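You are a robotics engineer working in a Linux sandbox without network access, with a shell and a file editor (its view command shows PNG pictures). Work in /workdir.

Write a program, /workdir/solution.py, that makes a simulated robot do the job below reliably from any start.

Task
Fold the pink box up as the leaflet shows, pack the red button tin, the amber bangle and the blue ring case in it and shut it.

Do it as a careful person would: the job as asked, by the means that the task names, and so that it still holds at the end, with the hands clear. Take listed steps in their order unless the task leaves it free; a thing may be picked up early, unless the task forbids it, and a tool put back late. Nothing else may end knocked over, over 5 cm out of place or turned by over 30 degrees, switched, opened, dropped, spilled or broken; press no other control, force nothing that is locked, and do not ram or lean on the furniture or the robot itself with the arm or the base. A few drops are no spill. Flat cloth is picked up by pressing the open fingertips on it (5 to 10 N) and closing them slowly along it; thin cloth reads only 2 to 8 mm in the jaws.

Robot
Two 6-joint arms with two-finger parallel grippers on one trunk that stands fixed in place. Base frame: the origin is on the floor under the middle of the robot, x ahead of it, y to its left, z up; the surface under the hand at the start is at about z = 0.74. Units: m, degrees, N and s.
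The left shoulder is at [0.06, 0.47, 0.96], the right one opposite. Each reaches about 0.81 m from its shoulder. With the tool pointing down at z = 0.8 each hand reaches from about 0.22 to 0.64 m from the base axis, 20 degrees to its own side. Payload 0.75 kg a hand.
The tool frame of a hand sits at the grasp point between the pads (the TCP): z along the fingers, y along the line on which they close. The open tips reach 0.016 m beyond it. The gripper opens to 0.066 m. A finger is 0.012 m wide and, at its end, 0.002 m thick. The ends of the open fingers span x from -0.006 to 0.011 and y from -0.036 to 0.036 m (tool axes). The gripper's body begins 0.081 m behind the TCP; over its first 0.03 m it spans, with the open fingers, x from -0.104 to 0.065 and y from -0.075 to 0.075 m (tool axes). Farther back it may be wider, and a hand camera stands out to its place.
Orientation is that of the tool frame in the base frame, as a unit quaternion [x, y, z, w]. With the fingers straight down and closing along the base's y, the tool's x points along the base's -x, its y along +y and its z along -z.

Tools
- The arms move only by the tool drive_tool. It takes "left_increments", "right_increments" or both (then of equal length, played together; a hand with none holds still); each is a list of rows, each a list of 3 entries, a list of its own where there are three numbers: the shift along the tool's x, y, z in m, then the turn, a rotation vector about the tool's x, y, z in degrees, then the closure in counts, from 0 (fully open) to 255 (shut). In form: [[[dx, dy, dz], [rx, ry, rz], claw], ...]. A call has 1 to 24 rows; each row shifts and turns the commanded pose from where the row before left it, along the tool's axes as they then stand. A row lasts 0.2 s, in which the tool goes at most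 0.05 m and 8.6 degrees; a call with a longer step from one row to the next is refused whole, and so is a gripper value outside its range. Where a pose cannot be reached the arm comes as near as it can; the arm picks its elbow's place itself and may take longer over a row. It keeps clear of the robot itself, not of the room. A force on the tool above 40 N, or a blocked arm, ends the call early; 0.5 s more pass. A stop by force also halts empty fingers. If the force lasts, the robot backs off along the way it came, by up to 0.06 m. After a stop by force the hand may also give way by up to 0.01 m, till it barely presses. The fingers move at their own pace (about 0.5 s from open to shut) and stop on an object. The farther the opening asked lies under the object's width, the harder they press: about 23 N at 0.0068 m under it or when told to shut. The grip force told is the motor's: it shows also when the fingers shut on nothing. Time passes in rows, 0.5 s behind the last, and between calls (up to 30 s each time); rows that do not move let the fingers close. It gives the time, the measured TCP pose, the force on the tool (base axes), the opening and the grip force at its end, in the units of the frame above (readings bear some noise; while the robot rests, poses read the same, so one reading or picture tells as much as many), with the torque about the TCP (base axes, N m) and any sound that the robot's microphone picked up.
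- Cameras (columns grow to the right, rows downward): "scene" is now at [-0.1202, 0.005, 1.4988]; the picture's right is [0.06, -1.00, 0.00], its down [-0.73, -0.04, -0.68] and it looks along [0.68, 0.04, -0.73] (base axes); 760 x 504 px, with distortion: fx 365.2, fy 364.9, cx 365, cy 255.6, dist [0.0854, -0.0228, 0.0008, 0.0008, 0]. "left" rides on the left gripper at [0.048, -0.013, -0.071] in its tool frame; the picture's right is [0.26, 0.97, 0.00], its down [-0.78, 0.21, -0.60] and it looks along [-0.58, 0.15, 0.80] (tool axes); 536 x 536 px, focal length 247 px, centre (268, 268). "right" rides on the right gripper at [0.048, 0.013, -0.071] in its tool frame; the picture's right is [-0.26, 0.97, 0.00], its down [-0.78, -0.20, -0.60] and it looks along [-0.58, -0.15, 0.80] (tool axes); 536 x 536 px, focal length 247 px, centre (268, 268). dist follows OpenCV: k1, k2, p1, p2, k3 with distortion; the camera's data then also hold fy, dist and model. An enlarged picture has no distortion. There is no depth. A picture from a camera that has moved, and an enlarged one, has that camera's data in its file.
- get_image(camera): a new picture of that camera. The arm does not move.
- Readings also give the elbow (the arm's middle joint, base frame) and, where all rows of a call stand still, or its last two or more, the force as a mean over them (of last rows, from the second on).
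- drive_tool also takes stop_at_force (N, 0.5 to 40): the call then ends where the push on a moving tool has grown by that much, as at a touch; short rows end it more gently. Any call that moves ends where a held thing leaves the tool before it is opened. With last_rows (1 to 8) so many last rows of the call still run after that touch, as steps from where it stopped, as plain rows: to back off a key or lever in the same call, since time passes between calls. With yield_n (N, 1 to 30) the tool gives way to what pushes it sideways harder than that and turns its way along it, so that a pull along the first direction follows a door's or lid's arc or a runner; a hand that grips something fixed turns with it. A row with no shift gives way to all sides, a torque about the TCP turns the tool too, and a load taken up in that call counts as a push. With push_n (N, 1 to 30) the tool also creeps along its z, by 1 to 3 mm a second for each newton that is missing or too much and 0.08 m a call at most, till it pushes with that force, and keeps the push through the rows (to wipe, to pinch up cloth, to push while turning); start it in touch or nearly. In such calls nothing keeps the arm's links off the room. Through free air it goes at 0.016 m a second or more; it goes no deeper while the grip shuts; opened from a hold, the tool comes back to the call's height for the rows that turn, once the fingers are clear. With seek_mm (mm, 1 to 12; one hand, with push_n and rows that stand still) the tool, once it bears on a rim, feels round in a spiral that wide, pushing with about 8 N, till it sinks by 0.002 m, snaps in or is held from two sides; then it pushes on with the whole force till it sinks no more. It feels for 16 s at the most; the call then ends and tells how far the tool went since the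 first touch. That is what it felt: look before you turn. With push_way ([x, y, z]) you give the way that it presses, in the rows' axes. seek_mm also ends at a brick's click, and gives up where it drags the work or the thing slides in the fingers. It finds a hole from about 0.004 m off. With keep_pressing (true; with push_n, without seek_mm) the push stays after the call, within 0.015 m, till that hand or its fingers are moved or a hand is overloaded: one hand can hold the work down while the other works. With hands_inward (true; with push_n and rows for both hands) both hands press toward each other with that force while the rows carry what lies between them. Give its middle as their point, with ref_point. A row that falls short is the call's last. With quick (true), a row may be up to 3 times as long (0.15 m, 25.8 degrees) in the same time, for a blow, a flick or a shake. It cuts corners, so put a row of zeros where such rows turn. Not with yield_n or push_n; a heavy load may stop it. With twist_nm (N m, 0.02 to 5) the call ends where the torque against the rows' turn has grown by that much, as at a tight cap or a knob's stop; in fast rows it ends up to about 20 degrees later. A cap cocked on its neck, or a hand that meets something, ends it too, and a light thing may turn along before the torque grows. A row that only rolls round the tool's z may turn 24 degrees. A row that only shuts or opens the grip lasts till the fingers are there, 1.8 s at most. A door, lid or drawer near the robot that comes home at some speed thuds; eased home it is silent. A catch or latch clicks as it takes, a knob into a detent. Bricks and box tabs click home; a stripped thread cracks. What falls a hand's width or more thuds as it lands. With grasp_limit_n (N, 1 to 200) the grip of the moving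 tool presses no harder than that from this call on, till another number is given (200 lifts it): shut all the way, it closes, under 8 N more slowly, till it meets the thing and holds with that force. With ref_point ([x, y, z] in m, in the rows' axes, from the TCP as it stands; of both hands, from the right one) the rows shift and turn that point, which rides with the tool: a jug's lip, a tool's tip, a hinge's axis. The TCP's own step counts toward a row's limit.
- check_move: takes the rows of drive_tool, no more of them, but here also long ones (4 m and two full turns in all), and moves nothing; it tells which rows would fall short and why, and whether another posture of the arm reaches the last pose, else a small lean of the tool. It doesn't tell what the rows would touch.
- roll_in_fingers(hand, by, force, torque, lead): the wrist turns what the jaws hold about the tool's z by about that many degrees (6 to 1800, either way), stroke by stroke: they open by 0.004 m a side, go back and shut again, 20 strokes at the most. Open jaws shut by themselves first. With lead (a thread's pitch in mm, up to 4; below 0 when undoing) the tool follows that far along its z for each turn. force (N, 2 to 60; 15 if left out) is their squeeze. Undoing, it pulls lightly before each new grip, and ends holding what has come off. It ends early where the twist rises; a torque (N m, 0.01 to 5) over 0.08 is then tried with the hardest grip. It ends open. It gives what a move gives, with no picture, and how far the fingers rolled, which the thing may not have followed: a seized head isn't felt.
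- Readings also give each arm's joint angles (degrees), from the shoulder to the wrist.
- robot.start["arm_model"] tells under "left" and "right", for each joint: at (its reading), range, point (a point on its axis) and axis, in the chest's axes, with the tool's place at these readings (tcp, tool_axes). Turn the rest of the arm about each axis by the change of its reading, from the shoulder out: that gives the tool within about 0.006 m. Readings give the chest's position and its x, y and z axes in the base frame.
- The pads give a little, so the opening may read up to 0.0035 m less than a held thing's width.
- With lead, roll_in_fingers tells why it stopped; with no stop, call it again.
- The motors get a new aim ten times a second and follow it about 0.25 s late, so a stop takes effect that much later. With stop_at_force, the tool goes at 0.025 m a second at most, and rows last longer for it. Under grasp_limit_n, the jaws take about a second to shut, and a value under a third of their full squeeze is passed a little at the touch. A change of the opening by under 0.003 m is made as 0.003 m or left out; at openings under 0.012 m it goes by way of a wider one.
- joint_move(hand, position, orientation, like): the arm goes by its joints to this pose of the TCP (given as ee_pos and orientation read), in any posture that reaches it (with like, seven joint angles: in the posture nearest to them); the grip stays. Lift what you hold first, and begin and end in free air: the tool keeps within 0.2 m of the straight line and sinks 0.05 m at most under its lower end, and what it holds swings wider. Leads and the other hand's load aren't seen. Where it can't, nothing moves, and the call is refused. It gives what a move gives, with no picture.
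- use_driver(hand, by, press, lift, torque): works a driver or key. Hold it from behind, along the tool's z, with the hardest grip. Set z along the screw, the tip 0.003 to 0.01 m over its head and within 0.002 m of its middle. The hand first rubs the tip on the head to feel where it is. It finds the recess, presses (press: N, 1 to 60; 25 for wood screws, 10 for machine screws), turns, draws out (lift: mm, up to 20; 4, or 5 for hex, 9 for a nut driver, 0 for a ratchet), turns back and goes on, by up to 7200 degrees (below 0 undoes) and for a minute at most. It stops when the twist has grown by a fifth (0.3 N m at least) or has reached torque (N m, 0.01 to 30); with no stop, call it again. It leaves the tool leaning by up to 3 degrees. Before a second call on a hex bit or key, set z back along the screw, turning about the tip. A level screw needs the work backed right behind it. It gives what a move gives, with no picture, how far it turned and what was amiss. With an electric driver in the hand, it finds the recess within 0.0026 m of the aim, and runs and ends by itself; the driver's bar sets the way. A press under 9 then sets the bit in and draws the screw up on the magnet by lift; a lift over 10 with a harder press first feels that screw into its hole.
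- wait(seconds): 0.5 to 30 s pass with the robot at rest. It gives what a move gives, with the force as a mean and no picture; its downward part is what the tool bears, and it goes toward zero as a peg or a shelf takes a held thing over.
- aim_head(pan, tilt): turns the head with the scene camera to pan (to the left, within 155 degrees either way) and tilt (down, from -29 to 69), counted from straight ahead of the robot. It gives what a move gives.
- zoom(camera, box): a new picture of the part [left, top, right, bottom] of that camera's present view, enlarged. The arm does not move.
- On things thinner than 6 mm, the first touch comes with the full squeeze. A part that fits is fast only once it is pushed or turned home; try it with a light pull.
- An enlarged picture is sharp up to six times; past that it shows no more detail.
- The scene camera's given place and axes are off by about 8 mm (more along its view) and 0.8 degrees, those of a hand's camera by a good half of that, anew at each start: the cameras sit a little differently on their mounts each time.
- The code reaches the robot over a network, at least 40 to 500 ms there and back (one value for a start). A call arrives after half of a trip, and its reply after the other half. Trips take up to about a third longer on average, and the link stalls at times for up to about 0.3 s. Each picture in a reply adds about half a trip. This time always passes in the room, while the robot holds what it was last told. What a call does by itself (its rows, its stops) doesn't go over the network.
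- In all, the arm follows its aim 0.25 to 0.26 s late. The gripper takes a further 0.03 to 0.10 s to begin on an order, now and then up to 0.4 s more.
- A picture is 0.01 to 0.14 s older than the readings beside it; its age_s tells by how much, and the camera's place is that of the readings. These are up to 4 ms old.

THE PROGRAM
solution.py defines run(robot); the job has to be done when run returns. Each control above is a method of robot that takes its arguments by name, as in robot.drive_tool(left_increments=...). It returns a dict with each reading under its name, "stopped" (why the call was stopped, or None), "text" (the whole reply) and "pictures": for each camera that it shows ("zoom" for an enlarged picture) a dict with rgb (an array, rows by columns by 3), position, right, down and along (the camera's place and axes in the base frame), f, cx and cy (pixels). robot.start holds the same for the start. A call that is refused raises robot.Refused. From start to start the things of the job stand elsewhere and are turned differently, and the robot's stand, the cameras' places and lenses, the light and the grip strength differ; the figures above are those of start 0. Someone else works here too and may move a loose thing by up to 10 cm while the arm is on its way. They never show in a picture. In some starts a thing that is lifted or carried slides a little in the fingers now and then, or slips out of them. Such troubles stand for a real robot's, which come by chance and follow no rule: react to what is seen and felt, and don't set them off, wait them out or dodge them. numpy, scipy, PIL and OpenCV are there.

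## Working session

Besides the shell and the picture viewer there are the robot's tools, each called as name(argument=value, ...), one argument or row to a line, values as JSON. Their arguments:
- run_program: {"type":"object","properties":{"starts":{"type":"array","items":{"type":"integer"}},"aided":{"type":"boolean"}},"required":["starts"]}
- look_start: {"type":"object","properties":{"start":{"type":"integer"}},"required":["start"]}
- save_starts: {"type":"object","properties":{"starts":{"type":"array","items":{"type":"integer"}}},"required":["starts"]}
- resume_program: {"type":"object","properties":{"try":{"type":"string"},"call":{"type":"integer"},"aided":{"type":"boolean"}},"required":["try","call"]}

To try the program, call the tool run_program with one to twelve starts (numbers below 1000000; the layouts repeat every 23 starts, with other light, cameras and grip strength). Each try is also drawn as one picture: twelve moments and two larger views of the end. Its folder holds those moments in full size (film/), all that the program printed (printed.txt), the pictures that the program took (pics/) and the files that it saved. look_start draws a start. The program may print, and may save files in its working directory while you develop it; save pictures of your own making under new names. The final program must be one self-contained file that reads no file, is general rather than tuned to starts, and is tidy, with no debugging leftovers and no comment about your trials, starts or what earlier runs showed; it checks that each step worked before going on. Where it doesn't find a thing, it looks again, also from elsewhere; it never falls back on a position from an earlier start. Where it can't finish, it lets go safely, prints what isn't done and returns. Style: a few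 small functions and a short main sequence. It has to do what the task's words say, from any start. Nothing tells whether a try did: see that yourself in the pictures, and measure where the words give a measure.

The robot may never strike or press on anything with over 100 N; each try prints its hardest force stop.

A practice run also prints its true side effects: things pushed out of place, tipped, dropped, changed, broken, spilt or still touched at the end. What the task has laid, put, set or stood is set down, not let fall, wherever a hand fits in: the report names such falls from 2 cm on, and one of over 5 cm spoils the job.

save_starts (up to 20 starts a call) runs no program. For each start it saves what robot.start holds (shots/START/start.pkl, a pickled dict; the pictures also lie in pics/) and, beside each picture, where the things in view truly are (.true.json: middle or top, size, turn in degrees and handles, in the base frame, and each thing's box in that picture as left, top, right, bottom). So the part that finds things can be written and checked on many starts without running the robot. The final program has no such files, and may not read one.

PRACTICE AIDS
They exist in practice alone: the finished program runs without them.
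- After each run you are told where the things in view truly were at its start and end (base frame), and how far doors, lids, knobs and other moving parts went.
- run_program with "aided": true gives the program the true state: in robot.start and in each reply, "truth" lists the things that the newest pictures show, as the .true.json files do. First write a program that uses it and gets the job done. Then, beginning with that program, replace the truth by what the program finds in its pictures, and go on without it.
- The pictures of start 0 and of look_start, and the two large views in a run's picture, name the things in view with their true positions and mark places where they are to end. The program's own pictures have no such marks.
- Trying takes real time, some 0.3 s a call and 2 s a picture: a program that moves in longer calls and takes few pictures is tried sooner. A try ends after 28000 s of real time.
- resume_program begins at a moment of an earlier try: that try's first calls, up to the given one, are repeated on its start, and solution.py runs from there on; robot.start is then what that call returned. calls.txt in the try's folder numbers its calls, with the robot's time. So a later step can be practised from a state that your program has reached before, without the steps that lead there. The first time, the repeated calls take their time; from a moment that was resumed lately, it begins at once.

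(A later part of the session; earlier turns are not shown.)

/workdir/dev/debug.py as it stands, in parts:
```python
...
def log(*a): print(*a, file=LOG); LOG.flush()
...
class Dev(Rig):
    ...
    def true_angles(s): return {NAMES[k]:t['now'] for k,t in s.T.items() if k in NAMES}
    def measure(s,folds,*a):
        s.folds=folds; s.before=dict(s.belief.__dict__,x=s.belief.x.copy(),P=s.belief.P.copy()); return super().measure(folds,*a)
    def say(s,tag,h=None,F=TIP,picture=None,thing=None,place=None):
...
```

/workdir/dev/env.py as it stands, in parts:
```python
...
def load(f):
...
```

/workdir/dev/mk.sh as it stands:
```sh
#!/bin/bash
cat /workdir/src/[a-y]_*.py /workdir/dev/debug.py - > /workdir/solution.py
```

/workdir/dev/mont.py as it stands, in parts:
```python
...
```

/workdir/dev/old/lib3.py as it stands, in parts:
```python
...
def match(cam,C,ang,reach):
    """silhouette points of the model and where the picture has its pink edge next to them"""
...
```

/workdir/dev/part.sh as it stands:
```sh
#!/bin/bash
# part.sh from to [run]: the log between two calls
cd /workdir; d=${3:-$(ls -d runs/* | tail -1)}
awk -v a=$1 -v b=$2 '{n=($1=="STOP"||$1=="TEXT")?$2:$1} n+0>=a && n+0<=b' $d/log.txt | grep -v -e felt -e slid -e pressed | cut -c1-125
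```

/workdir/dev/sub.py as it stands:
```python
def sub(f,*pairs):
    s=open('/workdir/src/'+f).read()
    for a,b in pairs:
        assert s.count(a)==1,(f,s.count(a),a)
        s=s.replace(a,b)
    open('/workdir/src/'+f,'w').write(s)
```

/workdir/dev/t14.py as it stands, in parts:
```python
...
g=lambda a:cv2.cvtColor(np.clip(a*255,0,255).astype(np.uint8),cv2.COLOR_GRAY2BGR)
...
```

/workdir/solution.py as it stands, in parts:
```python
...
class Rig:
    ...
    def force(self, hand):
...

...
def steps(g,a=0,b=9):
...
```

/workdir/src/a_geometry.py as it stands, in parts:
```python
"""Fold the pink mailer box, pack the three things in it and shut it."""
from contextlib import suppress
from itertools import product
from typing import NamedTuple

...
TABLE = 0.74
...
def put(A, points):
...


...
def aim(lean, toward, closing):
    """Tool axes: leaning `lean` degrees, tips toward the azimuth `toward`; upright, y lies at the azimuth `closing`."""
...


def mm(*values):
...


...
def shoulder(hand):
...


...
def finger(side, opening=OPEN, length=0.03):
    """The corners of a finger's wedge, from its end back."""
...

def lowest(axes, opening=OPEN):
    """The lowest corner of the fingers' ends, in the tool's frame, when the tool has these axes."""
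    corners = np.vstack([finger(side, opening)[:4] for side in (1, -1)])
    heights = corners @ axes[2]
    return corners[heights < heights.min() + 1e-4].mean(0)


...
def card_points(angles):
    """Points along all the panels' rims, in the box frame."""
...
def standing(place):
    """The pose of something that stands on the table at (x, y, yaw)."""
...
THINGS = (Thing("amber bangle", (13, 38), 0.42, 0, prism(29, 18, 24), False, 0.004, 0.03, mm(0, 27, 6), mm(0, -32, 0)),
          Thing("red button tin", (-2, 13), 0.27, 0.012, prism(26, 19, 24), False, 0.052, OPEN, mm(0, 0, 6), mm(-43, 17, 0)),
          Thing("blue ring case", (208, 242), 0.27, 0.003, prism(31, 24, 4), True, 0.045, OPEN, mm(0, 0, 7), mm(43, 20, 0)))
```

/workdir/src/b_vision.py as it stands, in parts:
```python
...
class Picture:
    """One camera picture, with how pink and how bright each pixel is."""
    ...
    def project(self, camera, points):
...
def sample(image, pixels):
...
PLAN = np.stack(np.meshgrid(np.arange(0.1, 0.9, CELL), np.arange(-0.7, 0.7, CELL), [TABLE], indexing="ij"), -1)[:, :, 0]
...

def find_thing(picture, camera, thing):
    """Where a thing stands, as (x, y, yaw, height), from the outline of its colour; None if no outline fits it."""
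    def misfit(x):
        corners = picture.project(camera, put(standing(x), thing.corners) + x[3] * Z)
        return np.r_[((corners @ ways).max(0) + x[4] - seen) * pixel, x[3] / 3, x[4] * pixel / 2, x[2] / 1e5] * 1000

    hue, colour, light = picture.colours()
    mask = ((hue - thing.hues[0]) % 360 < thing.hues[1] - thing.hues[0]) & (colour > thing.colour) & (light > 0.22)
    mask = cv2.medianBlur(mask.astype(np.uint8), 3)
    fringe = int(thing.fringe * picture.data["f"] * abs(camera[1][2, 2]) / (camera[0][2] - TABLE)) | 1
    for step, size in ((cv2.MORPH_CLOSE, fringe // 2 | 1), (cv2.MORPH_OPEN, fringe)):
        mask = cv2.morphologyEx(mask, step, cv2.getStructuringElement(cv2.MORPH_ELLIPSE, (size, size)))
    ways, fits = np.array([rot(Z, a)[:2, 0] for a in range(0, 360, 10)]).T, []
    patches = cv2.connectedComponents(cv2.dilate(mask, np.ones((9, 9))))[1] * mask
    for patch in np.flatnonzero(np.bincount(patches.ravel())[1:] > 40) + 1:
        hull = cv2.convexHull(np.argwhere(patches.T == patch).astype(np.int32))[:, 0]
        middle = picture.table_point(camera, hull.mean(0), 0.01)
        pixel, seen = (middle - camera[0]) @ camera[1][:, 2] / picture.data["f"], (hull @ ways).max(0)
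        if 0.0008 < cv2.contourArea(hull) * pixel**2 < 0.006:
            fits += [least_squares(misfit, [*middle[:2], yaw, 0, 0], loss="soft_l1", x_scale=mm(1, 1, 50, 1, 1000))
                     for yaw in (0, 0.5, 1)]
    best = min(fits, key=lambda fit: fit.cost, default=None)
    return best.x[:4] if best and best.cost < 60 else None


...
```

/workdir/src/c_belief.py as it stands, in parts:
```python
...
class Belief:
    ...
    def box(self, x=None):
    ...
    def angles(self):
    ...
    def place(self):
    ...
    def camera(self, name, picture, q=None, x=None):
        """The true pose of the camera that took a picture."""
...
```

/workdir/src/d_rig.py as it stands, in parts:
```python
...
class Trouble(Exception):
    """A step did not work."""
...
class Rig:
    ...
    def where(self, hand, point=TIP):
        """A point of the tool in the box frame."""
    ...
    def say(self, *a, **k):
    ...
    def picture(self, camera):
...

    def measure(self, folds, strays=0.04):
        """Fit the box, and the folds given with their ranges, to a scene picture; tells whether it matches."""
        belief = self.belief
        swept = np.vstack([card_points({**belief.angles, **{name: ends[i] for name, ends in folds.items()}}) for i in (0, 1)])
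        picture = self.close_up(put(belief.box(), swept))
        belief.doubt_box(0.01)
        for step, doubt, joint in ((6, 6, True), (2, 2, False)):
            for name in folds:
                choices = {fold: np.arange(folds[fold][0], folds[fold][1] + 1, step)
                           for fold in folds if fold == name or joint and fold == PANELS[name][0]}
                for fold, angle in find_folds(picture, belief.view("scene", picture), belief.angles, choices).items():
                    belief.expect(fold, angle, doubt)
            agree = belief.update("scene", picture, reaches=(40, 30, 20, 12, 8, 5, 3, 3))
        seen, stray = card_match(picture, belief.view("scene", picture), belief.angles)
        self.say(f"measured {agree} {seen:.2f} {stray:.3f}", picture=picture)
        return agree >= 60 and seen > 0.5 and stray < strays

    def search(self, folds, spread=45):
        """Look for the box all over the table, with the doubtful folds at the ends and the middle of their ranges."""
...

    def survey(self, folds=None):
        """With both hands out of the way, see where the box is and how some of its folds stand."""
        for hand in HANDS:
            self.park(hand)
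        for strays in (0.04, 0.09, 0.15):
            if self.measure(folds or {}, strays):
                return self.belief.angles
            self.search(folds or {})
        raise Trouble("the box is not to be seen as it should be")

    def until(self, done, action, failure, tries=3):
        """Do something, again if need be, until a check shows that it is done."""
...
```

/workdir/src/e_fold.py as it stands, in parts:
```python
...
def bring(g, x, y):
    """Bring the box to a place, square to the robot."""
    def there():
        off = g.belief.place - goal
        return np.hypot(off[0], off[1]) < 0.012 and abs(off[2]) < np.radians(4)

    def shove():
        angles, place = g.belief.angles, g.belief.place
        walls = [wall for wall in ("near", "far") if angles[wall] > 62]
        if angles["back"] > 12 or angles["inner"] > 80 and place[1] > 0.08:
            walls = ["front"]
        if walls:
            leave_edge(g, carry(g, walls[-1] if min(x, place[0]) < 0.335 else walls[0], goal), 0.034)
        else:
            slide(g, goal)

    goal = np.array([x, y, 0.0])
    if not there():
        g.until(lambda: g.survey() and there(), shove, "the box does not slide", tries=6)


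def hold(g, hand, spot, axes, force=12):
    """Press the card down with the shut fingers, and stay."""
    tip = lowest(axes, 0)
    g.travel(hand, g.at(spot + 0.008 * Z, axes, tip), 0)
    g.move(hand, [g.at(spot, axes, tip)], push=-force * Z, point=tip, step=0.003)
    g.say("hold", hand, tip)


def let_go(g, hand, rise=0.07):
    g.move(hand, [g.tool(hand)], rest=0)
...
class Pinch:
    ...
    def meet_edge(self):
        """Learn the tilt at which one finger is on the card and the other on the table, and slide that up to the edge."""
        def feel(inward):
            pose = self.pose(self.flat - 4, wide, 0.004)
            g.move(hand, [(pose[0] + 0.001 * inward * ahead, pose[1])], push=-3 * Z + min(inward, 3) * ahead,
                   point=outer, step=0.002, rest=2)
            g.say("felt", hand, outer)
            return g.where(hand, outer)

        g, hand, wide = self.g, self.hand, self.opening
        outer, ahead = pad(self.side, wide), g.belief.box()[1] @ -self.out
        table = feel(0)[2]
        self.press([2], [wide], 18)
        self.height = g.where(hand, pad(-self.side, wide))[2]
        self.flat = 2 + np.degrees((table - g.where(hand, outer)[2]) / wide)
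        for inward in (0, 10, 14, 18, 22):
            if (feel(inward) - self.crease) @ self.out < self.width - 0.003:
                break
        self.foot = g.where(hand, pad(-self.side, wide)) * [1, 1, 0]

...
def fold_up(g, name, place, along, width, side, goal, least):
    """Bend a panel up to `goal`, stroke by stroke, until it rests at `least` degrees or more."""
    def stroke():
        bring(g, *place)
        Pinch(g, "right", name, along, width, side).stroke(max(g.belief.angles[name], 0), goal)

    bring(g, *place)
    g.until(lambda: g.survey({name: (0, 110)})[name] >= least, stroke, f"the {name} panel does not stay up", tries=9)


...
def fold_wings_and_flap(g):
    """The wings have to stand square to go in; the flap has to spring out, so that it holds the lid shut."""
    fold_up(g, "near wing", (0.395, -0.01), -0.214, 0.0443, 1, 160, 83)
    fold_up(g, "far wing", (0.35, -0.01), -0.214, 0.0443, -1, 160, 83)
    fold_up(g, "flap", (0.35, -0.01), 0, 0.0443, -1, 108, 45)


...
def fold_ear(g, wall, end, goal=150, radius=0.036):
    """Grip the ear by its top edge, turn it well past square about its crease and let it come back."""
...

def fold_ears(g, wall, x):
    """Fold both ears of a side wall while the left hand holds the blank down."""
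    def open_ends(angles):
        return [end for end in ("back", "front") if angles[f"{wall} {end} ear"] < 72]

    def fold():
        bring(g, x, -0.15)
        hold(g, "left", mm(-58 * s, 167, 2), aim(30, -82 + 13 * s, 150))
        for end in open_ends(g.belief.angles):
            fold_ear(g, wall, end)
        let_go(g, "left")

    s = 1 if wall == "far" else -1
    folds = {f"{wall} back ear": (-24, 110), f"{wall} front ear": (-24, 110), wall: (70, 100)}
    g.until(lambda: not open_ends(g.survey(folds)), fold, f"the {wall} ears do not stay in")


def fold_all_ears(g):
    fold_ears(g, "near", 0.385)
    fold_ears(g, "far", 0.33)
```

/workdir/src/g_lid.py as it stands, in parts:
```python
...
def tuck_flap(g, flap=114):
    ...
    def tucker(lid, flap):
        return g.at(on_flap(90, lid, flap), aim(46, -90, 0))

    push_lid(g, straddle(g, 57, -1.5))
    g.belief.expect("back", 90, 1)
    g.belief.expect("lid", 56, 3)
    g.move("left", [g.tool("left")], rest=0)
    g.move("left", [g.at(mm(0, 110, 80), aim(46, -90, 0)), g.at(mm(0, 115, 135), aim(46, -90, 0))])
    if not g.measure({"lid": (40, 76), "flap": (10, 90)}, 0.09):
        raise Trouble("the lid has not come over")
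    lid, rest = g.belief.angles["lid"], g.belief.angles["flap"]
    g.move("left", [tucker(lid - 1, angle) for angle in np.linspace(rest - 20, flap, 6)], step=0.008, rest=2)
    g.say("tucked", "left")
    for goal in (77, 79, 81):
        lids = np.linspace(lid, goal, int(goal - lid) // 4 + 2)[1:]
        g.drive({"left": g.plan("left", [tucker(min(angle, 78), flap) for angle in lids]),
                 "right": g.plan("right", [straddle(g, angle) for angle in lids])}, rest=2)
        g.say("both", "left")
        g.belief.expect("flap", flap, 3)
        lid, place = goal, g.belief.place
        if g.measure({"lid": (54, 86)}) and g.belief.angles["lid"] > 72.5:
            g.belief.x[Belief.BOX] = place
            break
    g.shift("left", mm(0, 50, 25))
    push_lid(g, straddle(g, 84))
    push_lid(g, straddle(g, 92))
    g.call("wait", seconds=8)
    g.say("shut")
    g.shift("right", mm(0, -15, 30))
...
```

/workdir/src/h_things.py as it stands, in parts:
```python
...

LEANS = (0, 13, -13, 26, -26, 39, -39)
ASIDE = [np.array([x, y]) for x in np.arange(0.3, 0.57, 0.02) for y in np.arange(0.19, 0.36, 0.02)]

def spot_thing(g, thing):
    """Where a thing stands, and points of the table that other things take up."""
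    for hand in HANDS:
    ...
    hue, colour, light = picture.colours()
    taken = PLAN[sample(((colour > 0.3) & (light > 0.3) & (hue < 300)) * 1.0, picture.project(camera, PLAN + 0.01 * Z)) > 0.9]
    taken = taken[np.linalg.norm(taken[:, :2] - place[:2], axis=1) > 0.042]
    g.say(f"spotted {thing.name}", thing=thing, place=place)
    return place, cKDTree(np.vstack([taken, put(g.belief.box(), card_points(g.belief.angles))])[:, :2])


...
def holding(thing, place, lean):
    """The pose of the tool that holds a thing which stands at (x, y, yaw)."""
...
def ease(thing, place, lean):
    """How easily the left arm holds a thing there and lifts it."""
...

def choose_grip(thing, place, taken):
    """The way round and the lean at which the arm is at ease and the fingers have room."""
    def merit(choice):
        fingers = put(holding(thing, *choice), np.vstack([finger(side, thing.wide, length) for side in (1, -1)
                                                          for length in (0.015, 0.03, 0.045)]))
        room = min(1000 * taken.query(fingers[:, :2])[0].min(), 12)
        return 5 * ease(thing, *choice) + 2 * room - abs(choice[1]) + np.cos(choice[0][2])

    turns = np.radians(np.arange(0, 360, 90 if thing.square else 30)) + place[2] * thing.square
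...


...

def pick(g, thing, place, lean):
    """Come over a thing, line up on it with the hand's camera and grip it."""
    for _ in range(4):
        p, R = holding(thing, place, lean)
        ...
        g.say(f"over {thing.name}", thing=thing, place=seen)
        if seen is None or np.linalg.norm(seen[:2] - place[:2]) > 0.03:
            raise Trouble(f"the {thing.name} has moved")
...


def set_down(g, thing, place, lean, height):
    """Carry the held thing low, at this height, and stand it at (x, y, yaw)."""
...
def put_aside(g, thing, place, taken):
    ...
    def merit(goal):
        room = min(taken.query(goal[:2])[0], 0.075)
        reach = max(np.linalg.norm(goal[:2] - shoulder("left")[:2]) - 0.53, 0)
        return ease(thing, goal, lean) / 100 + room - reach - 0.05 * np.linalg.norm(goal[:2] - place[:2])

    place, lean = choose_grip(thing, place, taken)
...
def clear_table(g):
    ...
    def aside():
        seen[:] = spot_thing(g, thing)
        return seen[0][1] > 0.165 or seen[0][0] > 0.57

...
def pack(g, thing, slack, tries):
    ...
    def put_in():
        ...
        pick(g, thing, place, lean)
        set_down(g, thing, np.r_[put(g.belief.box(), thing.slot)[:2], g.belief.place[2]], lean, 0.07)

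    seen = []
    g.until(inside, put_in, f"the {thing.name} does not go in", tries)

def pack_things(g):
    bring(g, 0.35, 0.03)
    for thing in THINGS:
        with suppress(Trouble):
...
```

```bash
cd /workdir && cp -r src dev/old/src_093 && python3 - <<'E'
exec(open('dev/sub.py').read())
sub('a_geometry.py',("from contextlib import suppress\n","from contextlib import suppress\nfrom copy import deepcopy\n"),
('''def lowest(axes''','''def hand_points(opening):
    """Points on the fingers and on those faces of the gripper's body and cameras that look toward the tips."""
    faces = [mm(x, y, z) for x0, x1, half, z in ((-35, 35, 77, -74), (35, 66, 20, -52), (-118, -35, 25, -100))
             for x in np.linspace(x0, x1, 8) for y in np.linspace(-half, half, half // 5 + 1)]
    return np.vstack([faces] + [finger(side, opening, length) for side in (1, -1) for length in mm(15, 30, 45, 60)])


def lowest(axes'''))
sub('d_rig.py',('''    def measure(self, folds, strays=0.04):
        """Fit the box, and the folds given with their ranges, to a scene picture; tells whether it matches."""''',
'''    def measure(self, folds):
        """Fit the box, and the folds given with their ranges, to a scene picture; tells what share of the card strays."""'''),
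("return agree >= 60 and seen > 0.5 and stray < strays","return stray if agree >= 60 and seen > 0.5 else 1.0"),
('''    def survey(self, folds=None):''','''    def survey(self, folds=()):'''),
('''        for strays in (0.04, 0.09, 0.15):
            if self.measure(folds or {}, strays):
                return self.belief.angles
            self.search(folds or {})
        raise Trouble("the box is not to be seen as it should be")
''','''        before, folds, fits = self.belief, dict(folds), []
        bent = {name: (max(angle - 48, 0), angle + 18) for name, angle in before.angles.items() if angle > 5}
        for i, doubtful in enumerate((folds, folds, {**bent, **folds})):
            self.belief = deepcopy(before)
            if i:
                self.search(folds)
            stray = self.measure(doubtful)
            fits.append((stray + 0.004 * i, i, self.belief))
            if stray < 0.008:
                break
        stray, _, self.belief = min(fits)
        if stray > 0.15:
            self.belief = before
            raise Trouble("the box is not to be seen as it should be")
        return self.belief.angles
'''))
sub('g_lid.py',('if not g.measure({"lid": (40, 76), "flap": (10, 90)}, 0.09):','if g.measure({"lid": (40, 76), "flap": (10, 90)}) > 0.09:'),
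('if g.measure({"lid": (54, 86)}) and','if g.measure({"lid": (54, 86)}) < 0.04 and'))
sub('e_fold.py',('''    g.say("hold", hand, tip)
''','''    g.say("hold", hand, tip)
    if g.where(hand, tip)[2] > spot[2] + 0.005:
        raise Trouble("the hand does not get down on the card")
'''),
('''until it rests at `least` degrees or more."""
    def stroke():''','''until it rests at `least` degrees or stays just short of that."""
    def stands():
        seen.append(g.survey({name: (0, 110)})[name])
        return seen[-1] >= least or min(seen[-3:]) >= least - 5

    def stroke():'''),
('''    bring(g, *place)
    g.until(lambda: g.survey({name: (0, 110)})[name] >= least, stroke,''','''    seen = [0]
    bring(g, *place)
    g.until(stands, stroke,'''),
('0.0443, 1, 160, 83)','0.0443, 1, 160, 88)'),('0.0443, -1, 160, 83)','0.0443, -1, 160, 87)'),
('''def fold_ears(g, wall, x):''','''def fold_ears(g, wall, x, spot, axes):'''),
('''        hold(g, "left", mm(-58 * s, 167, 2), aim(30, -82 + 13 * s, 150))
        for end in open_ends(g.belief.angles):
            fold_ear(g, wall, end)
''','''        hold(g, "left", spot, axes)
        fold_ear(g, wall, open_ends(g.belief.angles)[0])
'''),
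('''    s = 1 if wall == "far" else -1
    folds = {f"{wall} back''','''    folds = {f"{wall} back'''),
('''ears do not stay in")''','''ears do not stay in", tries=6)'''),
('''    fold_ears(g, "near", 0.385)
    fold_ears(g, "far", 0.33)''','''    fold_ears(g, "near", 0.385, mm(58, 167, 2), aim(30, -95, 150))
    fold_ears(g, "far", 0.33, mm(-58, 167, 2), aim(35, -92, 90))'''))
sub('b_vision.py',('''    fringe = int(thing.fringe * picture.data["f"] * abs(camera[1][2, 2]) / (camera[0][2] - TABLE)) | 1
''','''    scale = picture.data["f"] * abs(camera[1][2, 2]) / (camera[0][2] - TABLE)
    fringe = int(thing.fringe * scale) | 1
'''),
('''    patches = cv2.connectedComponents(cv2.dilate(mask, np.ones((9, 9))))[1] * mask
    for patch in np.flatnonzero(np.bincount(patches.ravel())[1:] > 40) + 1:
        hull = cv2.convexHull(np.argwhere(patches.T == patch).astype(np.int32))[:, 0]
''','''    for hull in outlines(mask, [int(gap * scale) for gap in (0.005, 0.014, 0.026)]):
'''),
('''def find_thing(picture''','''def outlines(mask, gaps):
    """The convex outlines of a mask's patches, joined across gaps of each of these sizes."""
    found = {}
    for gap in gaps:
        patches = cv2.connectedComponents(cv2.dilate(mask, np.ones((gap | 1, gap | 1))))[1] * mask
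        for patch in np.flatnonzero(np.bincount(patches.ravel())[1:] > 40) + 1:
            hull = cv2.convexHull(np.argwhere(patches.T == patch).astype(np.int32))[:, 0]
            found[hull.tobytes()] = hull
    return found.values()


def find_thing(picture'''))
sub('h_things.py',('np.arange(0.3, 0.57, 0.02)','np.arange(0.29, 0.56, 0.02)'),
('"""Where a thing stands, and points of the table that other things take up."""','"""Where a thing stands, and points that fill the box\'s panels and the other things on the table."""'),
('''    taken = PLAN[sample(((colour > 0.3) & (light > 0.3) & (hue < 300)) * 1.0, picture.project(camera, PLAN + 0.01 * Z)) > 0.9]
    taken = taken[np.linalg.norm(taken[:, :2] - place[:2], axis=1) > 0.042]
''','''    taken = sample(((colour > 0.3) & (light > 0.3) & (hue < 300)) * 1.0, picture.project(camera, PLAN + 0.02 * Z)) > 0.9
    large = cv2.morphologyEx(taken.astype(np.uint8), cv2.MORPH_OPEN, np.ones((17, 17)))
    small = taken & (np.linalg.norm(PLAN[..., :2] - place[:2], axis=2) > 0.044)
    tops = np.vstack([PLAN[small] + 0.024 * Z, PLAN[cv2.dilate(large, np.ones((5, 5))) > 0] + 0.05 * Z,
                      put(g.belief.box(), card_points(g.belief.angles))])
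'''),
('''cKDTree(np.vstack([taken, put(g.belief.box(), card_points(g.belief.angles))])[:, :2])''','''cKDTree(np.vstack([tops - depth * Z for depth in np.arange(0, 0.05, 0.008)]))'''),
('''def choose_grip(thing, place, taken):
    """The way round and the lean at which the arm is at ease and the fingers have room."""
    def merit(choice):
        fingers = put(holding(thing, *choice), np.vstack([finger(side, thing.wide, length) for side in (1, -1)
                                                          for length in (0.015, 0.03, 0.045)]))
        room = min(1000 * taken.query(fingers[:, :2])[0].min(), 12)
        return 5 * ease(thing, *choice) + 2 * room - abs(choice[1]) + np.cos(choice[0][2])
''','''def room(thing, place, lean, taken):
    """How many mm, up to 12, the hand that takes a thing there keeps from everything else."""
    points = put(holding(thing, place, lean), hand_points(thing.wide))
    return 1000 * min(taken.query(points, distance_upper_bound=0.02)[0].min(), points[:, 2].min() - TABLE + 0.012, 0.012)


def choose_grip(thing, place, taken):
    """The way round and the lean at which the arm is at ease and the hand has room."""
    def merit(choice):
        return 5 * ease(thing, *choice) + 5 * room(thing, *choice, taken) - abs(choice[1]) + np.cos(choice[0][2])
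'''),
('''        if seen is None or np.linalg.norm(seen[:2] - place[:2]) > 0.03:''','''        if seen is None:
            break
        if np.linalg.norm(seen[:2] - place[:2]) > 0.03:'''),
('''        room = min(taken.query(goal[:2])[0], 0.075)
        reach = max(np.linalg.norm(goal[:2] - shoulder("left")[:2]) - 0.53, 0)
        return ease(thing, goal, lean) / 100 + room - reach - 0.05 * np.linalg.norm(goal[:2] - place[:2])
''','''        free = min(taken.query(standing(goal)[0])[0], 0.075)
        far = max(np.linalg.norm(goal[:2] - shoulder("left")[:2]) - 0.53, 0) + np.linalg.norm(goal[:2] - place[:2]) / 20
        return 10 * ease(thing, goal, lean) + 3 * room(thing, goal, lean, taken) + 1000 * (free - far)
'''),
('''    pick(g, thing, place, lean)
    set_down(g, thing, goal, lean, 0.038)
''','''    load = np.vstack([put(holding(thing, place, lean), hand_points(thing.wide)), put(standing(place), thing.corners)])
    swept = np.vstack([load + np.r_[t * (goal - place)[:2], LOW_CARRY - 0.006] for t in np.linspace(0, 1, 30)])
    pick(g, thing, place, lean)
    set_down(g, thing, goal, lean, LOW_CARRY if taken.query(swept)[0].min() > 0.006 else HIGH_CARRY)
'''),
("seen[0][1] > 0.165 or seen[0][0] > 0.57","seen[0][1] > 0.165"),
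("lean, 0.07)\n\n    seen","lean, HIGH_CARRY)\n\n    seen"),
("LEANS = (0,","LOW_CARRY, HIGH_CARRY = 0.038, 0.07\nLEANS = (0,"),
('''        g.survey()
        seen[:] = spot_thing(g, thing)
        corners''','''        g.survey()
        bring(g, 0.35, 0.03)
        seen[:] = spot_thing(g, thing)
        corners'''),
('''def pack_things(g):
    bring(g, 0.35, 0.03)
''','''def pack_things(g):
'''))
E
sed -i 's/    def measure(s,folds,\*a):/    def measure(s,folds):/; s/return super().measure(folds,\*a)/return super().measure(folds)/' dev/debug.py
cat dev/t14.py dev/t13.py dev/t12.py | head -30
```

```text
exec(open('/workdir/dev/env.py').read())
d='runs/093_start8/pics/'
p=Picture(load(d+'760_left')); h,c,l=p.colours(); t=THINGS[0]
m=((h-t.hues[0])%360<t.hues[1]-t.hues[0])&(c>t.colour)&(l>0.22)
b=(slice(95,255),slice(130,290))
g=lambda a:cv2.cvtColor(np.clip(a*255,0,255).astype(np.uint8),cv2.COLOR_GRAY2BGR)
mont([p.data['rgb'][b][...,::-1].copy(),g(m[b]*1.),g(c[b]),g(l[b]/1.6),d+'029_zoom.png',d+'057_zoom.png',d+'075_zoom.png',d+'758_zoom.png'],'pics/m.png',4,400)
exec(open('dev/env.py').read())
for f in ('885_zoom','884_zoom','890_left','888_left'):
    p=Picture(load('runs/083_start0/pics/'+f)); print(f,[None if (r:=find_thing(p,p.pose,t)) is None else (r*[1000,1000,57,1000]).round() for t in THINGS])
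exec(open('/workdir/dev/env.py').read())
for bx,by in((0.276,0.052),(0.479,-0.226),(0.34,-0.15),(0.416,0)):
  for hand,s in(("right",-1),("left",1)):
    middle=np.array([np.clip(bx,0.35,0.4),s*max(s*by,-0.05),TABLE]); o=[]
    for point,axes in((mm(-60,60*s,110),aim(15,-90*s,90)),(mm(-50,40*s,90),aim(35,-110*s,90-50*s)),(mm(20,50*s,80),aim(25,-20*s,90-90*s))):
        o.append(round(comfort(hand,[(middle+point-axes@TIP,axes)])))
    print(bx,by,hand,o)
for th in THINGS:
    print(th.name,[round(ease(th,np.r_[th.slot[:2]+[0.35,0.03],0],l)) for l in(0,13,-13)])
```

```bash
cd /workdir && cat > dev/t16.py <<'E'
exec(open('/workdir/dev/env.py').read())
import re,time
from multiprocessing import Pool
ns=dict(globals()); exec(open('dev/old/src_093/b_vision.py').read(),ns)
jobs=[]
for d in sorted(glob.glob('runs/093*')+glob.glob('runs/087*')):
    for l in open(d+'/log.txt'):
        m=re.match(r'(\d+) (over|spotted) (\w+ \w+(?: tin| case)?)',l)
        if m:
            fs=[f for k in(0,1,-1,2,-2) for f in glob.glob(f"{d}/pics/{int(m[1])+k+int(os.environ.get('OFF',0)):03d}_{'left' if m[2]=='over' else 'zoom'}.png")]
    jobs+=[f[:-4] for f in glob.glob(d+'/pics/*_left.png')]
def job(f):
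    p=Picture(load(f)); o=[]
    for t in THINGS:
        a=ns['find_thing'](p,p.pose,t); b=find_thing(p,p.pose,t)
        if (a is None)!=(b is None) or a is not None and np.linalg.norm(a[:2]-b[:2])>0.001: o.append((f[5:],t.name,None if a is None else (a*1000).round()[[0,1,3]],None if b is None else (b*1000).round()[[0,1,3]]))
    return o
print(len(jobs))
with Pool(8) as P:
    for o in P.imap(job,jobs):
        for r in o: print(*r)
E
nproc; time python3 dev/t16.py | cut -c1-120 | head -70
```

```text
2
164
093_start8/pics/836_left amber bangle None [361. 187.  -1.]
093_start8/pics/785_left amber bangle None [361. 187.  -1.]
093_start8/pics/760_left amber bangle None [361. 187.  -1.]
093_start8/pics/776_left amber bangle None [361. 187.  -1.]
093_start8/pics/793_left amber bangle None [361. 187.  -1.]
093_start8/pics/845_left amber bangle None [361. 187.  -1.]
093_start8/pics/853_left amber bangle None [361. 187.  -1.]
093_start8/pics/768_left amber bangle None [361. 187.  -1.]
093_start9/pics/913_left amber bangle None [480. 205.  -0.]
093_start9/pics/925_left blue ring case None [455. 186.  -1.]
093_start9/pics/911_left amber bangle [476. 205.  -1.] None
093_start9/pics/911_left blue ring case None [457. 186.  -6.]
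real	0m46.098s
user	1m17.760s
sys	0m4.610s
```

```bash
cd /workdir && dev/part.sh 486 530 runs/093_start6 | cut -c1-150; sed -n '505,520p' runs/093_start6/calls.txt | cut -c1-200; dev/part.sh 432 470 runs/093_start9 | cut -c1-150;  sed -n '452,464p' runs/093_start9/calls.txt | cut -c1-200
```

```text
   TEXT 486 heard: click, click
486 fork    l [-4.8 81.6  8.8] F[  4. -10.  20.] op7/23  box[-1  3  1]1 
494 measured 379 0.89 0.000 <fBE 86/86> <nBE 84/85> at[ 322 -107    1]  box[ 2 -2  1]-0 
495 measured 380 0.89 0.000  at[ 322 -107    1]  box[ 2 -2  1]-0 
504 measured 439 0.97 0.000  at[395 -12   0]  box[ 3 -3  1]-1 
505 measured 451 0.97 0.000 <nW 0/0> at[395 -12   0]  box[ 3 -3  1]-1 
   STOP 514 stopped in row 4 (right hand): the force on the tool passed its limit at 40 N (the readings are from after the
514 TROUBLE an arm met something  box[ 3 -3  1]-1 
524 measured 453 0.97 0.000 <nW 0/0> at[395 -12   0]  box[ 3 -3  1]-1 
505 1311.8 s zoom
506 1317.6 s drive_tool
507 1319.5 s drive_tool
508 1321.6 s drive_tool
509 1323.6 s drive_tool
510 1325.7 s drive_tool
511 1328.2 s drive_tool
512 1330.0 s drive_tool
513 1331.9 s drive_tool
514 1333.6 s drive_tool
515 1334.6 s drive_tool
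516 1336.1 s drive_tool
517 1337.8 s drive_tool
518 1339.0 s drive_tool
519 1340.1 s joint_move
520 1342.0 s drive_tool
435 measured 366 0.95 0.000 <fBE 85/85> <nBE 84/85> at[ 319 -108    2]  box[0 1 1]0 
436 measured 368 0.95 0.000  at[ 319 -108    2]  box[0 1 1]0 
445 measured 451 0.98 0.000  at[393 -13   0]  box[1 1 1]1 
446 measured 454 0.98 0.000 <nW 0/0> at[393 -13   0]  box[1 1 1]1 
   STOP 458 stopped in row 5 (right hand): the force on the tool passed its limit at 40 N (the readings are from after the
458 TROUBLE an arm met something  box[1 1 1]1 
468 measured 460 0.98 0.000 <nW 0/0> at[393 -13   0]  box[1 1 1]1 
452 1066.1 s drive_tool
453 1068.0 s drive_tool
454 1069.8 s drive_tool
455 1071.9 s drive_tool
456 1073.5 s drive_tool
457 1075.0 s drive_tool
458 1076.4 s drive_tool
459 1077.3 s drive_tool
460 1078.5 s drive_tool
461 1080.0 s drive_tool
462 1081.0 s drive_tool
463 1081.9 s joint_move
464 1083.5 s drive_tool
```

```bash
cd /workdir && awk '{n=($1=="STOP"||$1=="TEXT")?$2:$1} n+0>=505 && n+0<=540' runs/093_start6/log.txt | cut -c1-130;  awk '{n=($1=="STOP"||$1=="TEXT")?$2:$1} n+0>=446 && n+0<=485' runs/093_start9/log.txt | cut -c1-130; grep -A9 'measured.*<nW 0/0>' runs/093_start11/log.txt | cut -c1-110
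```

```text
505 measured 451 0.97 0.000 <nW 0/0> at[395 -12   0]  box[ 3 -3  1]-1 
508 felt    r [-132.2 -214.7   -1.2] F[ 1. -1.  9.] op63/0  box[ 3 -3  1]-1 
510 felt    r [-133.1 -215.2   -1.4] F[-0. -0.  8.] op63/0  box[ 3 -3  1]-1 
511 felt    r [-131.8 -214.9   -1.2] F[-15.  -5.  19.] op64/6  box[ 3 -3  1]-1 
512 felt    r [-131.6 -214.7   -1.3] F[-16.  -8.  22.] op65/7  box[ 3 -3  1]-1 
513 felt    r [-131.  -214.7   -1.2] F[-22. -10.  27.] op65/9  box[ 3 -3  1]-1 
   STOP 514 stopped in row 4 (right hand): the force on the tool passed its limit at 40 N (the readings are from after the
514 TROUBLE an arm met something  box[ 3 -3  1]-1 
524 measured 453 0.97 0.000 <nW 0/0> at[395 -12   0]  box[ 3 -3  1]-1 
530 felt    r [-131.8 -216.6   -1. ] F[-0. -0.  1.] op63/0  box[ 3 -3  1]-1 
532 felt    r [-135.4 -217.6   -1.2] F[0. 1. 6.] op63/0  box[ 3 -3  1]-1 
533 felt    r [-120.9 -218.8   -1.3] F[-3. -3.  4.] op63/1  box[ 5 -2  1]-0 
535  b-2.1 x3 r [-120.8 -219.8   -1.6] F[ 3.  1. 20.] op61/10  box[ 5 -2  1]1 
537  b-2.1 x4 r [-120.4 -219.8   -1.1] F[ 1.  1. 16.] op51/8  box[ 5 -2  1]1 
538  b-0.1 x7 r [-120.5 -220.2    0.3] F[ 3.  3. 17.] op51/8  box[ 5 -2  1]1 
539  b3.9 x8 r [-120.1 -220.2    3.8] F[ 2.  2. 20.] op51/8 nW=6.8 box[ 5 -2  1]1 
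540  b12.0 x5 r [-119.  -220.6   10.3] F[-2.  0. 25.] op50/6 nW=15 box[ 5 -2  1]1 
446 measured 454 0.98 0.000 <nW 0/0> at[393 -13   0]  box[1 1 1]1 
452 felt    r [-133.1 -216.     0.1] F[-1. -0.  8.] op63/0  box[1 1 1]1 
454 felt    r [-133.2 -215.3   -0.1] F[-1. -2.  9.] op63/1  box[1 1 1]1 
455 felt    r [-131.6 -215.3    0.1] F[-15.  -5.  22.] op65/7  box[1 1 1]1 
456 felt    r [-131.4 -215.2    0.1] F[-17.  -7.  21.] op66/8  box[1 1 1]1 
457 felt    r [-131.  -215.1   -0.1] F[-21.  -8.  25.] op66/8  box[1 1 1]1 
   STOP 458 stopped in row 5 (right hand): the force on the tool passed its limit at 40 N (the readings are from after the
458 TROUBLE an arm met something  box[1 1 1]1 
468 measured 460 0.98 0.000 <nW 0/0> at[393 -13   0]  box[1 1 1]1 
471 felt    r [-131.8 -214.1   -0. ] F[ 1. -1.  7.] op62/0  box[1 1 1]1 
473 felt    r [-133.7 -215.3    0.1] F[2. 1. 2.] op62/0  box[1 1 1]1 
474 felt    r [-129.1 -217.    -0.2] F[-14.  -6.  15.] op64/5  box[1 1 1]1 
475 felt    r [-128.6 -216.8   -0.2] F[-17.  -8.  21.] op65/6  box[1 1 1]1 
476 felt    r [-128.  -216.8   -0. ] F[-20.  -8.  20.] op66/8  box[1 1 1]1 
477 felt    r [-127.7 -216.7   -0.1] F[-22.  -8.  25.] op66/8  box[1 1 1]1 
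479  b-1.9 x1 r [-127.5 -216.7    0.2] F[ 3.  1. 16.] op61/11  box[0 1 1]-0 
481  b-1.9 x3 r [-127.4 -217.3    0.9] F[-0.  0. 10.] op53/7  box[-1  1  1]1 
482  b0.1 x5 r [-127.4 -217.2    2.4] F[ 2.  2. 19.] op53/8 nW=3.3 box[-1  1  1]1 
483  b4.1 x4 r [-127.3 -217.3    6.2] F[ 0.  1. 22.] op53/7 nW=8.0 box[-1  1  1]1 
484  b12.0 x2 r [-125.7 -217.4   12.7] F[-1.  1. 23.] op52/7 nW=17 box[-1  1  1]1 
485  b21.0 x0 r [-122.7 -217.3   20. ] F[-3. -2. 22.] op52/6 nW=27 box[-1  1  1]1 
```

```bash
cd /workdir && python3 - <<'E'
exec(open('dev/sub.py').read())
sub('e_fold.py',('''        def feel(inward):
''','''        def feel(inward, down=3):
'''),("push=-3 * Z + min(inward, 3) * ahead","push=-down * Z + min(inward, 3) * ahead"),
('''        for inward in (0, 10, 14, 18, 22):
            if (feel(inward) - self.crease) @ self.out < self.width - 0.003:
                break
''','''        down = 3
        for inward in (0, 10, 14, 18, 22):
            if (feel(inward, down) - self.crease) @ self.out < self.width - 0.003:
                break
            down -= 0.7 * max(g.force(hand)[2] - 10, 0)  # or the tip wedges itself on the table
'''))
E
dev/mk.sh <<'E'
def main(g): steps(g)
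E
python3 -c "import ast;ast.parse(open('/workdir/solution.py').read())"
```

```text
(no output)
```

run_program(
  starts=[7,8,9,10],
  aided=true,
)

```text
start 7: the program ran to its end; ended at 1981 s after 830 calls; force stops 0; side effects: none; picture: runs/094_start7/film.png
truly, at the start (base frame, m): pink box middle [0.395, -0.124, 0.741], turned 153.0 degrees; red button tin middle [0.482, 0.183, 0.749], turned -37.0 degrees; pink box inside top [0.394, -0.126, 0.742], turned 153.0 degrees; amber bangle middle [0.603, 0.213, 0.749], turned 78.0 degrees; blue ring case middle [0.323, 0.161, 0.752], turned 178.0 degrees; pink box right side middle [0.295, -0.072, 0.741], turned to -0.0 degrees (shut 90.0, open 0.0); pink box right back ear middle [0.248, -0.163, 0.741], turned to 0.0 degrees (shut 90.0, open 0.0); pink box back wall middle [0.348, -0.215, 0.741], turned to -0.0 degrees (shut 90.0, open 0.0); pink box right front ear middle [0.342, 0.018, 0.741], turned to -0.0 degrees (shut 90.0, open 0.0); pink box front wall middle [0.441, -0.034, 0.741], turned to -0.0 degrees (shut 90.0, open 0.0); pink box right lid wing middle [0.21, -0.257, 0.741], turned to 0.0 degrees (shut 90.0, open 0.0); pink box lid middle [0.303, -0.301, 0.741], turned to -0.0 degrees (shut 90.0, open 0.0); pink box wall top middle [0.455, -0.008, 0.741], turned to -0.0 degrees (shut 90.0, open 0.0); pink box left side middle [0.495, -0.176, 0.741], turned to -0.0 degrees (shut 90.0, open 0.0); pink box left back ear middle [0.448, -0.266, 0.741], turned to 0.0 degrees (shut 90.0, open 0.0); pink box inner wall middle [0.468, 0.018, 0.741], turned to -0.0 degrees (shut 90.0, open 0.0)
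truly, at the end (base frame, m): pink box middle [0.355, -0.041, 0.741], turned 180.0 degrees; red button tin middle [0.31, -0.025, 0.752], turned -36.0 degrees; blue ring case middle [0.399, -0.019, 0.755], turned -180.0 degrees; small folded orange t-shirt middle [0.39, 0.435, 0.771], turned -89.0 degrees; small folded blue t-shirt middle [0.393, 0.439, 0.75], turned -91.0 degrees; pink box wall top middle [0.355, 0.032, 0.794], turned to 84.0 degrees (shut 90.0, open 0.0); pink box right front ear middle [0.298, 0.033, 0.768], turned to 89.6 degrees (shut 90.0, open 0.0); pink box right back ear middle [0.297, -0.113, 0.768], turned to 89.6 degrees (shut 90.0, open 0.0); pink box front wall middle [0.355, 0.035, 0.768], turned to 89.5 degrees (shut 90.0, open 0.0); pink box inner wall middle [0.355, 0.029, 0.768], turned to 95.1 degrees (shut 90.0, open 0.0); pink box lid flap middle [0.355, 0.026, 0.773], turned to 90.4 degrees (shut 90.0, open 0.0); pink box back wall middle [0.354, -0.116, 0.768], turned to 89.9 degrees (shut 90.0, open 0.0)
truly, parts that move: pink box right side turns from 90 (shut) to 0 (open) degrees: -0 at the start, -0 to 137.7 on the way, 89.7 at the end; pink box right back ear turns from 90 (shut) to 0 (open) degrees: 0 at the start, -4.5 to 150 on the way, 89.6 at the end; pink box back wall turns from 90 (shut) to 0 (open) degrees: -0 at the start, -0.9 to 90.5 on the way, 89.9 at the end; pink box right front ear turns from 90 (shut) to 0 (open) degrees: -0 at the start, -4.5 to 149.7 on the way, 89.6 at the end; pink box front wall turns from 90 (shut) to 0 (open) degrees: -0 at the start, -3.1 to 90.7 on the way, 89.5 at the end; pink box right lid wing turns from 90 (shut) to 0 (open) degrees: 0 at the start, 0 to 152 on the way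, 89.4 at the end; pink box lid turns from 90 (shut) to 0 (open) degrees: -0 at the start, -0.3 to 89.7 on the way, 89.7 at the end; pink box wall top turns from 90 (shut) to 0 (open) degrees: -0 at the start, -0.2 to 100.1 on the way, 84 at the end

start 8: the program ran to its end; ended at 1914 s after 819 calls; force stops 0; side effects: none; picture: runs/094_start8/film.png
truly, at the start (base frame, m): pink box middle [0.379, -0.226, 0.741], turned 172.0 degrees; red button tin middle [0.475, 0.165, 0.749], turned 167.0 degrees; pink box inside top [0.378, -0.227, 0.742], turned 172.0 degrees; amber bangle middle [0.492, 0.082, 0.749], turned 175.0 degrees; blue ring case middle [0.333, 0.042, 0.752], turned 116.0 degrees; pink box front wall middle [0.393, -0.125, 0.741], turned to -0.0 degrees (shut 90.0, open 0.0); small folded orange t-shirt middle [0.39, 0.335, 0.771], turned -89.0 degrees; pink box left side middle [0.49, -0.241, 0.741], turned to -0.0 degrees (shut 90.0, open 0.0); pink box back wall middle [0.365, -0.327, 0.741], turned to -0.0 degrees (shut 90.0, open 0.0); pink box wall top middle [0.397, -0.096, 0.741], turned to -0.0 degrees (shut 90.0, open 0.0); pink box right side middle [0.267, -0.21, 0.741], turned to -0.0 degrees (shut 90.0, open 0.0); pink box left front ear middle [0.504, -0.14, 0.741], turned to -0.0 degrees (shut 90.0, open 0.0); small folded blue t-shirt middle [0.393, 0.339, 0.75], turned -91.0 degrees; pink box inner wall middle [0.401, -0.067, 0.741], turned to -0.0 degrees (shut 90.0, open 0.0); pink box left back ear middle [0.476, -0.342, 0.741], turned to 0.0 degrees (shut 90.0, open 0.0); pink box right front ear middle [0.281, -0.109, 0.741], turned to -0.0 degrees (shut 90.0, open 0.0)
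truly, at the end (base frame, m): pink box middle [0.358, -0.037, 0.741], turned 179.0 degrees; blue ring case middle [0.399, -0.018, 0.755], turned 88.0 degrees; small folded orange t-shirt middle [0.39, 0.335, 0.771], turned -89.0 degrees; small folded blue t-shirt middle [0.393, 0.339, 0.75], turned -91.0 degrees; pink box wall top middle [0.36, 0.036, 0.794], turned to 83.6 degrees (shut 90.0, open 0.0); pink box right front ear middle [0.303, 0.037, 0.767], turned to 89.6 degrees (shut 90.0, open 0.0); pink box right back ear middle [0.299, -0.109, 0.767], turned to 89.8 degrees (shut 90.0, open 0.0); pink box front wall middle [0.36, 0.039, 0.768], turned to 89.5 degrees (shut 90.0, open 0.0); pink box inner wall middle [0.359, 0.032, 0.769], turned to 95.6 degrees (shut 90.0, open 0.0); pink box lid flap middle [0.359, 0.03, 0.771], turned to 90.3 degrees (shut 90.0, open 0.0); pink box back wall middle [0.356, -0.113, 0.768], turned to 90.2 degrees (shut 90.0, open 0.0)
truly, parts that move: pink box front wall turns from 90 (shut) to 0 (open) degrees: -0 at the start, -1.9 to 90.6 on the way, 89.5 at the end; pink box left side turns from 90 (shut) to 0 (open) degrees: -0 at the start, -0 to 141.9 on the way, 89.2 at the end; pink box back wall turns from 90 (shut) to 0 (open) degrees: -0 at the start, -1 to 90.5 on the way, 90.2 at the end; pink box wall top turns from 90 (shut) to 0 (open) degrees: -0 at the start, -0.1 to 100.2 on the way, 83.6 at the end; pink box right side turns from 90 (shut) to 0 (open) degrees: -0 at the start, -0 to 147.6 on the way, 89.8 at the end; pink box left front ear turns from 90 (shut) to 0 (open) degrees: -0 at the start, -12.3 to 149.2 on the way, 89.6 at the end; pink box inner wall turns from 90 (shut) to 0 (open) degrees: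 -0 at the start, -0 to 109 on the way, 95.6 at the end; pink box left back ear turns from 90 (shut) to 0 (open) degrees: 0 at the start, -12.3 to 150.6 on the way, 89.8 at the end

start 9: the program ran to its end; ended at 1906 s after 895 calls; force stops 0; side effects: none; picture: runs/094_start9/film.png
truly, at the start (base frame, m): pink box middle [0.479, -0.169, 0.741], turned -150.0 degrees; red button tin middle [0.591, 0.023, 0.749], turned 149.0 degrees; pink box inside top [0.48, -0.171, 0.742], turned -150.0 degrees; amber bangle middle [0.391, 0.115, 0.749], turned 139.0 degrees; blue ring case middle [0.587, 0.188, 0.752], turned 14.0 degrees; pink box right side middle [0.382, -0.226, 0.741], turned to -0.0 degrees (shut 90.0, open 0.0); pink box right front ear middle [0.331, -0.138, 0.741], turned to -0.0 degrees (shut 90.0, open 0.0); pink box right back ear middle [0.433, -0.314, 0.741], turned to 0.0 degrees (shut 90.0, open 0.0); pink box front wall middle [0.428, -0.081, 0.741], turned to -0.0 degrees (shut 90.0, open 0.0); pink box wall top middle [0.413, -0.056, 0.741], turned to -0.0 degrees (shut 90.0, open 0.0); pink box inner wall middle [0.399, -0.031, 0.741], turned to -0.0 degrees (shut 90.0, open 0.0); pink box back wall middle [0.531, -0.257, 0.741], turned to -0.0 degrees (shut 90.0, open 0.0); pink box left side middle [0.576, -0.112, 0.741], turned to -0.0 degrees (shut 90.0, open 0.0); pink box right lid wing middle [0.493, -0.396, 0.741], turned to 0.0 degrees (shut 90.0, open 0.0); pink box left front ear middle [0.525, -0.024, 0.741], turned to -0.0 degrees (shut 90.0, open 0.0); pink box lid middle [0.58, -0.341, 0.741], turned to 0.0 degrees (shut 90.0, open 0.0)
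truly, at the end (base frame, m): pink box middle [0.348, 0.039, 0.741], turned 180.0 degrees; red button tin middle [0.302, 0.053, 0.752], turned 63.0 degrees; pink box inside top [0.348, 0.038, 0.742], turned 180.0 degrees; amber bangle middle [0.318, 0.056, 0.765], turned -17.0 degrees; blue ring case middle [0.387, 0.058, 0.755], turned 0.0 degrees; small folded orange t-shirt middle [0.403, 0.398, 0.771], turned -90.0 degrees; small folded blue t-shirt middle [0.416, 0.399, 0.75], turned -93.0 degrees; pink box lid flap middle [0.347, -0.246, 0.758], turned to 47.6 degrees (shut 90.0, open 0.0); pink box wall top middle [0.349, 0.112, 0.794], turned to 82.9 degrees (shut 90.0, open 0.0); pink box front wall middle [0.349, 0.115, 0.768], turned to 89.5 degrees (shut 90.0, open 0.0); pink box inner wall middle [0.349, 0.109, 0.769], turned to 96.2 degrees (shut 90.0, open 0.0); pink box right lid wing middle [0.265, -0.163, 0.761], turned to 90.1 degrees (shut 90.0, open 0.0); pink box lid middle [0.347, -0.16, 0.741], turned to -0.0 degrees (shut 90.0, open 0.0); pink box right side middle [0.262, 0.039, 0.768], turned to 89.6 degrees (shut 90.0, open 0.0); pink box left lid wing middle [0.428, -0.164, 0.761], turned to 94.2 degrees (shut 90.0, open 0.0); pink box left side middle [0.435, 0.039, 0.768], turned to 89.3 degrees (shut 90.0, open 0.0)
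truly, parts that move: pink box right side turns from 90 (shut) to 0 (open) degrees: -0 at the start, -0 to 137.5 on the way, 89.6 at the end; pink box right front ear turns from 90 (shut) to 0 (open) degrees: -0 at the start, -3.4 to 150 on the way, 89.6 at the end; pink box right back ear turns from 90 (shut) to 0 (open) degrees: 0 at the start, -3.4 to 150.1 on the way, 85.2 at the end; pink box front wall turns from 90 (shut) to 0 (open) degrees: -0 at the start, -1.8 to 90.6 on the way, 89.5 at the end; pink box wall top turns from 90 (shut) to 0 (open) degrees: -0 at the start, -0.2 to 100.1 on the way, 82.9 at the end; pink box inner wall turns from 90 (shut) to 0 (open) degrees: -0 at the start, -0 to 108.2 on the way, 96.2 at the end; pink box back wall turns from 90 (shut) to 0 (open) degrees: -0 at the start, -1 to 1.1 on the way, 0 at the end; pink box left side turns from 90 (shut) to 0 (open) degrees: -0 at the start, -0 to 145.7 on the way, 89.3 at the end

start 10: the program ran to its end; ended at 2080 s after 816 calls; force stops 0; side effects: none; picture: runs/094_start10/film.png
truly, at the start (base frame, m): pink box middle [0.334, -0.114, 0.741], turned 170.0 degrees; red button tin middle [0.309, 0.134, 0.749], turned 148.0 degrees; pink box inside top [0.334, -0.116, 0.742], turned 170.0 degrees; amber bangle middle [0.544, 0.18, 0.749], turned -74.0 degrees; blue ring case middle [0.415, 0.179, 0.752], turned -21.0 degrees; pink box inner wall middle [0.363, 0.043, 0.741], turned to -0.0 degrees (shut 90.0, open 0.0); pink box wall top middle [0.358, 0.015, 0.741], turned to -0.0 degrees (shut 90.0, open 0.0); pink box front wall middle [0.352, -0.014, 0.741], turned to -0.0 degrees (shut 90.0, open 0.0); small folded orange t-shirt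 middle [0.39, 0.435, 0.771], turned -89.0 degrees; pink box right front ear middle [0.242, 0.006, 0.741], turned to -0.0 degrees (shut 90.0, open 0.0); pink box right side middle [0.223, -0.094, 0.741], turned to -0.0 degrees (shut 90.0, open 0.0); pink box left front ear middle [0.463, -0.034, 0.741], turned to -0.0 degrees (shut 90.0, open 0.0); small folded blue t-shirt middle [0.393, 0.439, 0.75], turned -91.0 degrees; pink box right back ear middle [0.205, -0.194, 0.741], turned to 0.0 degrees (shut 90.0, open 0.0); pink box back wall middle [0.316, -0.215, 0.741], turned to -0.0 degrees (shut 90.0, open 0.0); pink box left side middle [0.445, -0.134, 0.741], turned to -0.0 degrees (shut 90.0, open 0.0)
truly, at the end (base frame, m): pink box middle [0.359, -0.035, 0.741], turned 179.0 degrees; blue ring case middle [0.402, -0.018, 0.755], turned -3.0 degrees; small folded orange t-shirt middle [0.39, 0.435, 0.771], turned -89.0 degrees; small folded blue t-shirt middle [0.393, 0.439, 0.75], turned -91.0 degrees; pink box wall top middle [0.361, 0.038, 0.794], turned to 82.8 degrees (shut 90.0, open 0.0); pink box right front ear middle [0.303, 0.039, 0.768], turned to 89.6 degrees (shut 90.0, open 0.0); pink box front wall middle [0.361, 0.041, 0.768], turned to 89.5 degrees (shut 90.0, open 0.0); pink box lid flap middle [0.36, 0.03, 0.779], turned to 89.7 degrees (shut 90.0, open 0.0); pink box right back ear middle [0.299, -0.107, 0.768], turned to 89.5 degrees (shut 90.0, open 0.0); pink box inner wall middle [0.36, 0.034, 0.769], turned to 96.4 degrees (shut 90.0, open 0.0); pink box back wall middle [0.357, -0.112, 0.768], turned to 87.5 degrees (shut 90.0, open 0.0)
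truly, parts that move: pink box inner wall turns from 90 (shut) to 0 (open) degrees: -0 at the start, -0 to 108.5 on the way, 96.4 at the end; pink box wall top turns from 90 (shut) to 0 (open) degrees: -0 at the start, -0.1 to 100.4 on the way, 82.8 at the end; pink box front wall turns from 90 (shut) to 0 (open) degrees: -0 at the start, -2.5 to 90.7 on the way, 89.5 at the end; pink box right front ear turns from 90 (shut) to 0 (open) degrees: -0 at the start, -3.4 to 150.2 on the way, 89.6 at the end; pink box right side turns from 90 (shut) to 0 (open) degrees: -0 at the start, -0 to 137 on the way, 89.4 at the end; pink box left front ear turns from 90 (shut) to 0 (open) degrees: -0 at the start, -17 to 148.9 on the way, 89.6 at the end; pink box right back ear turns from 90 (shut) to 0 (open) degrees: 0 at the start, -3.3 to 149.5 on the way, 89.5 at the end; pink box back wall turns from 90 (shut) to 0 (open) degrees: -0 at the start, -0.6 to 90.5 on the way, 87.5 at the end
```

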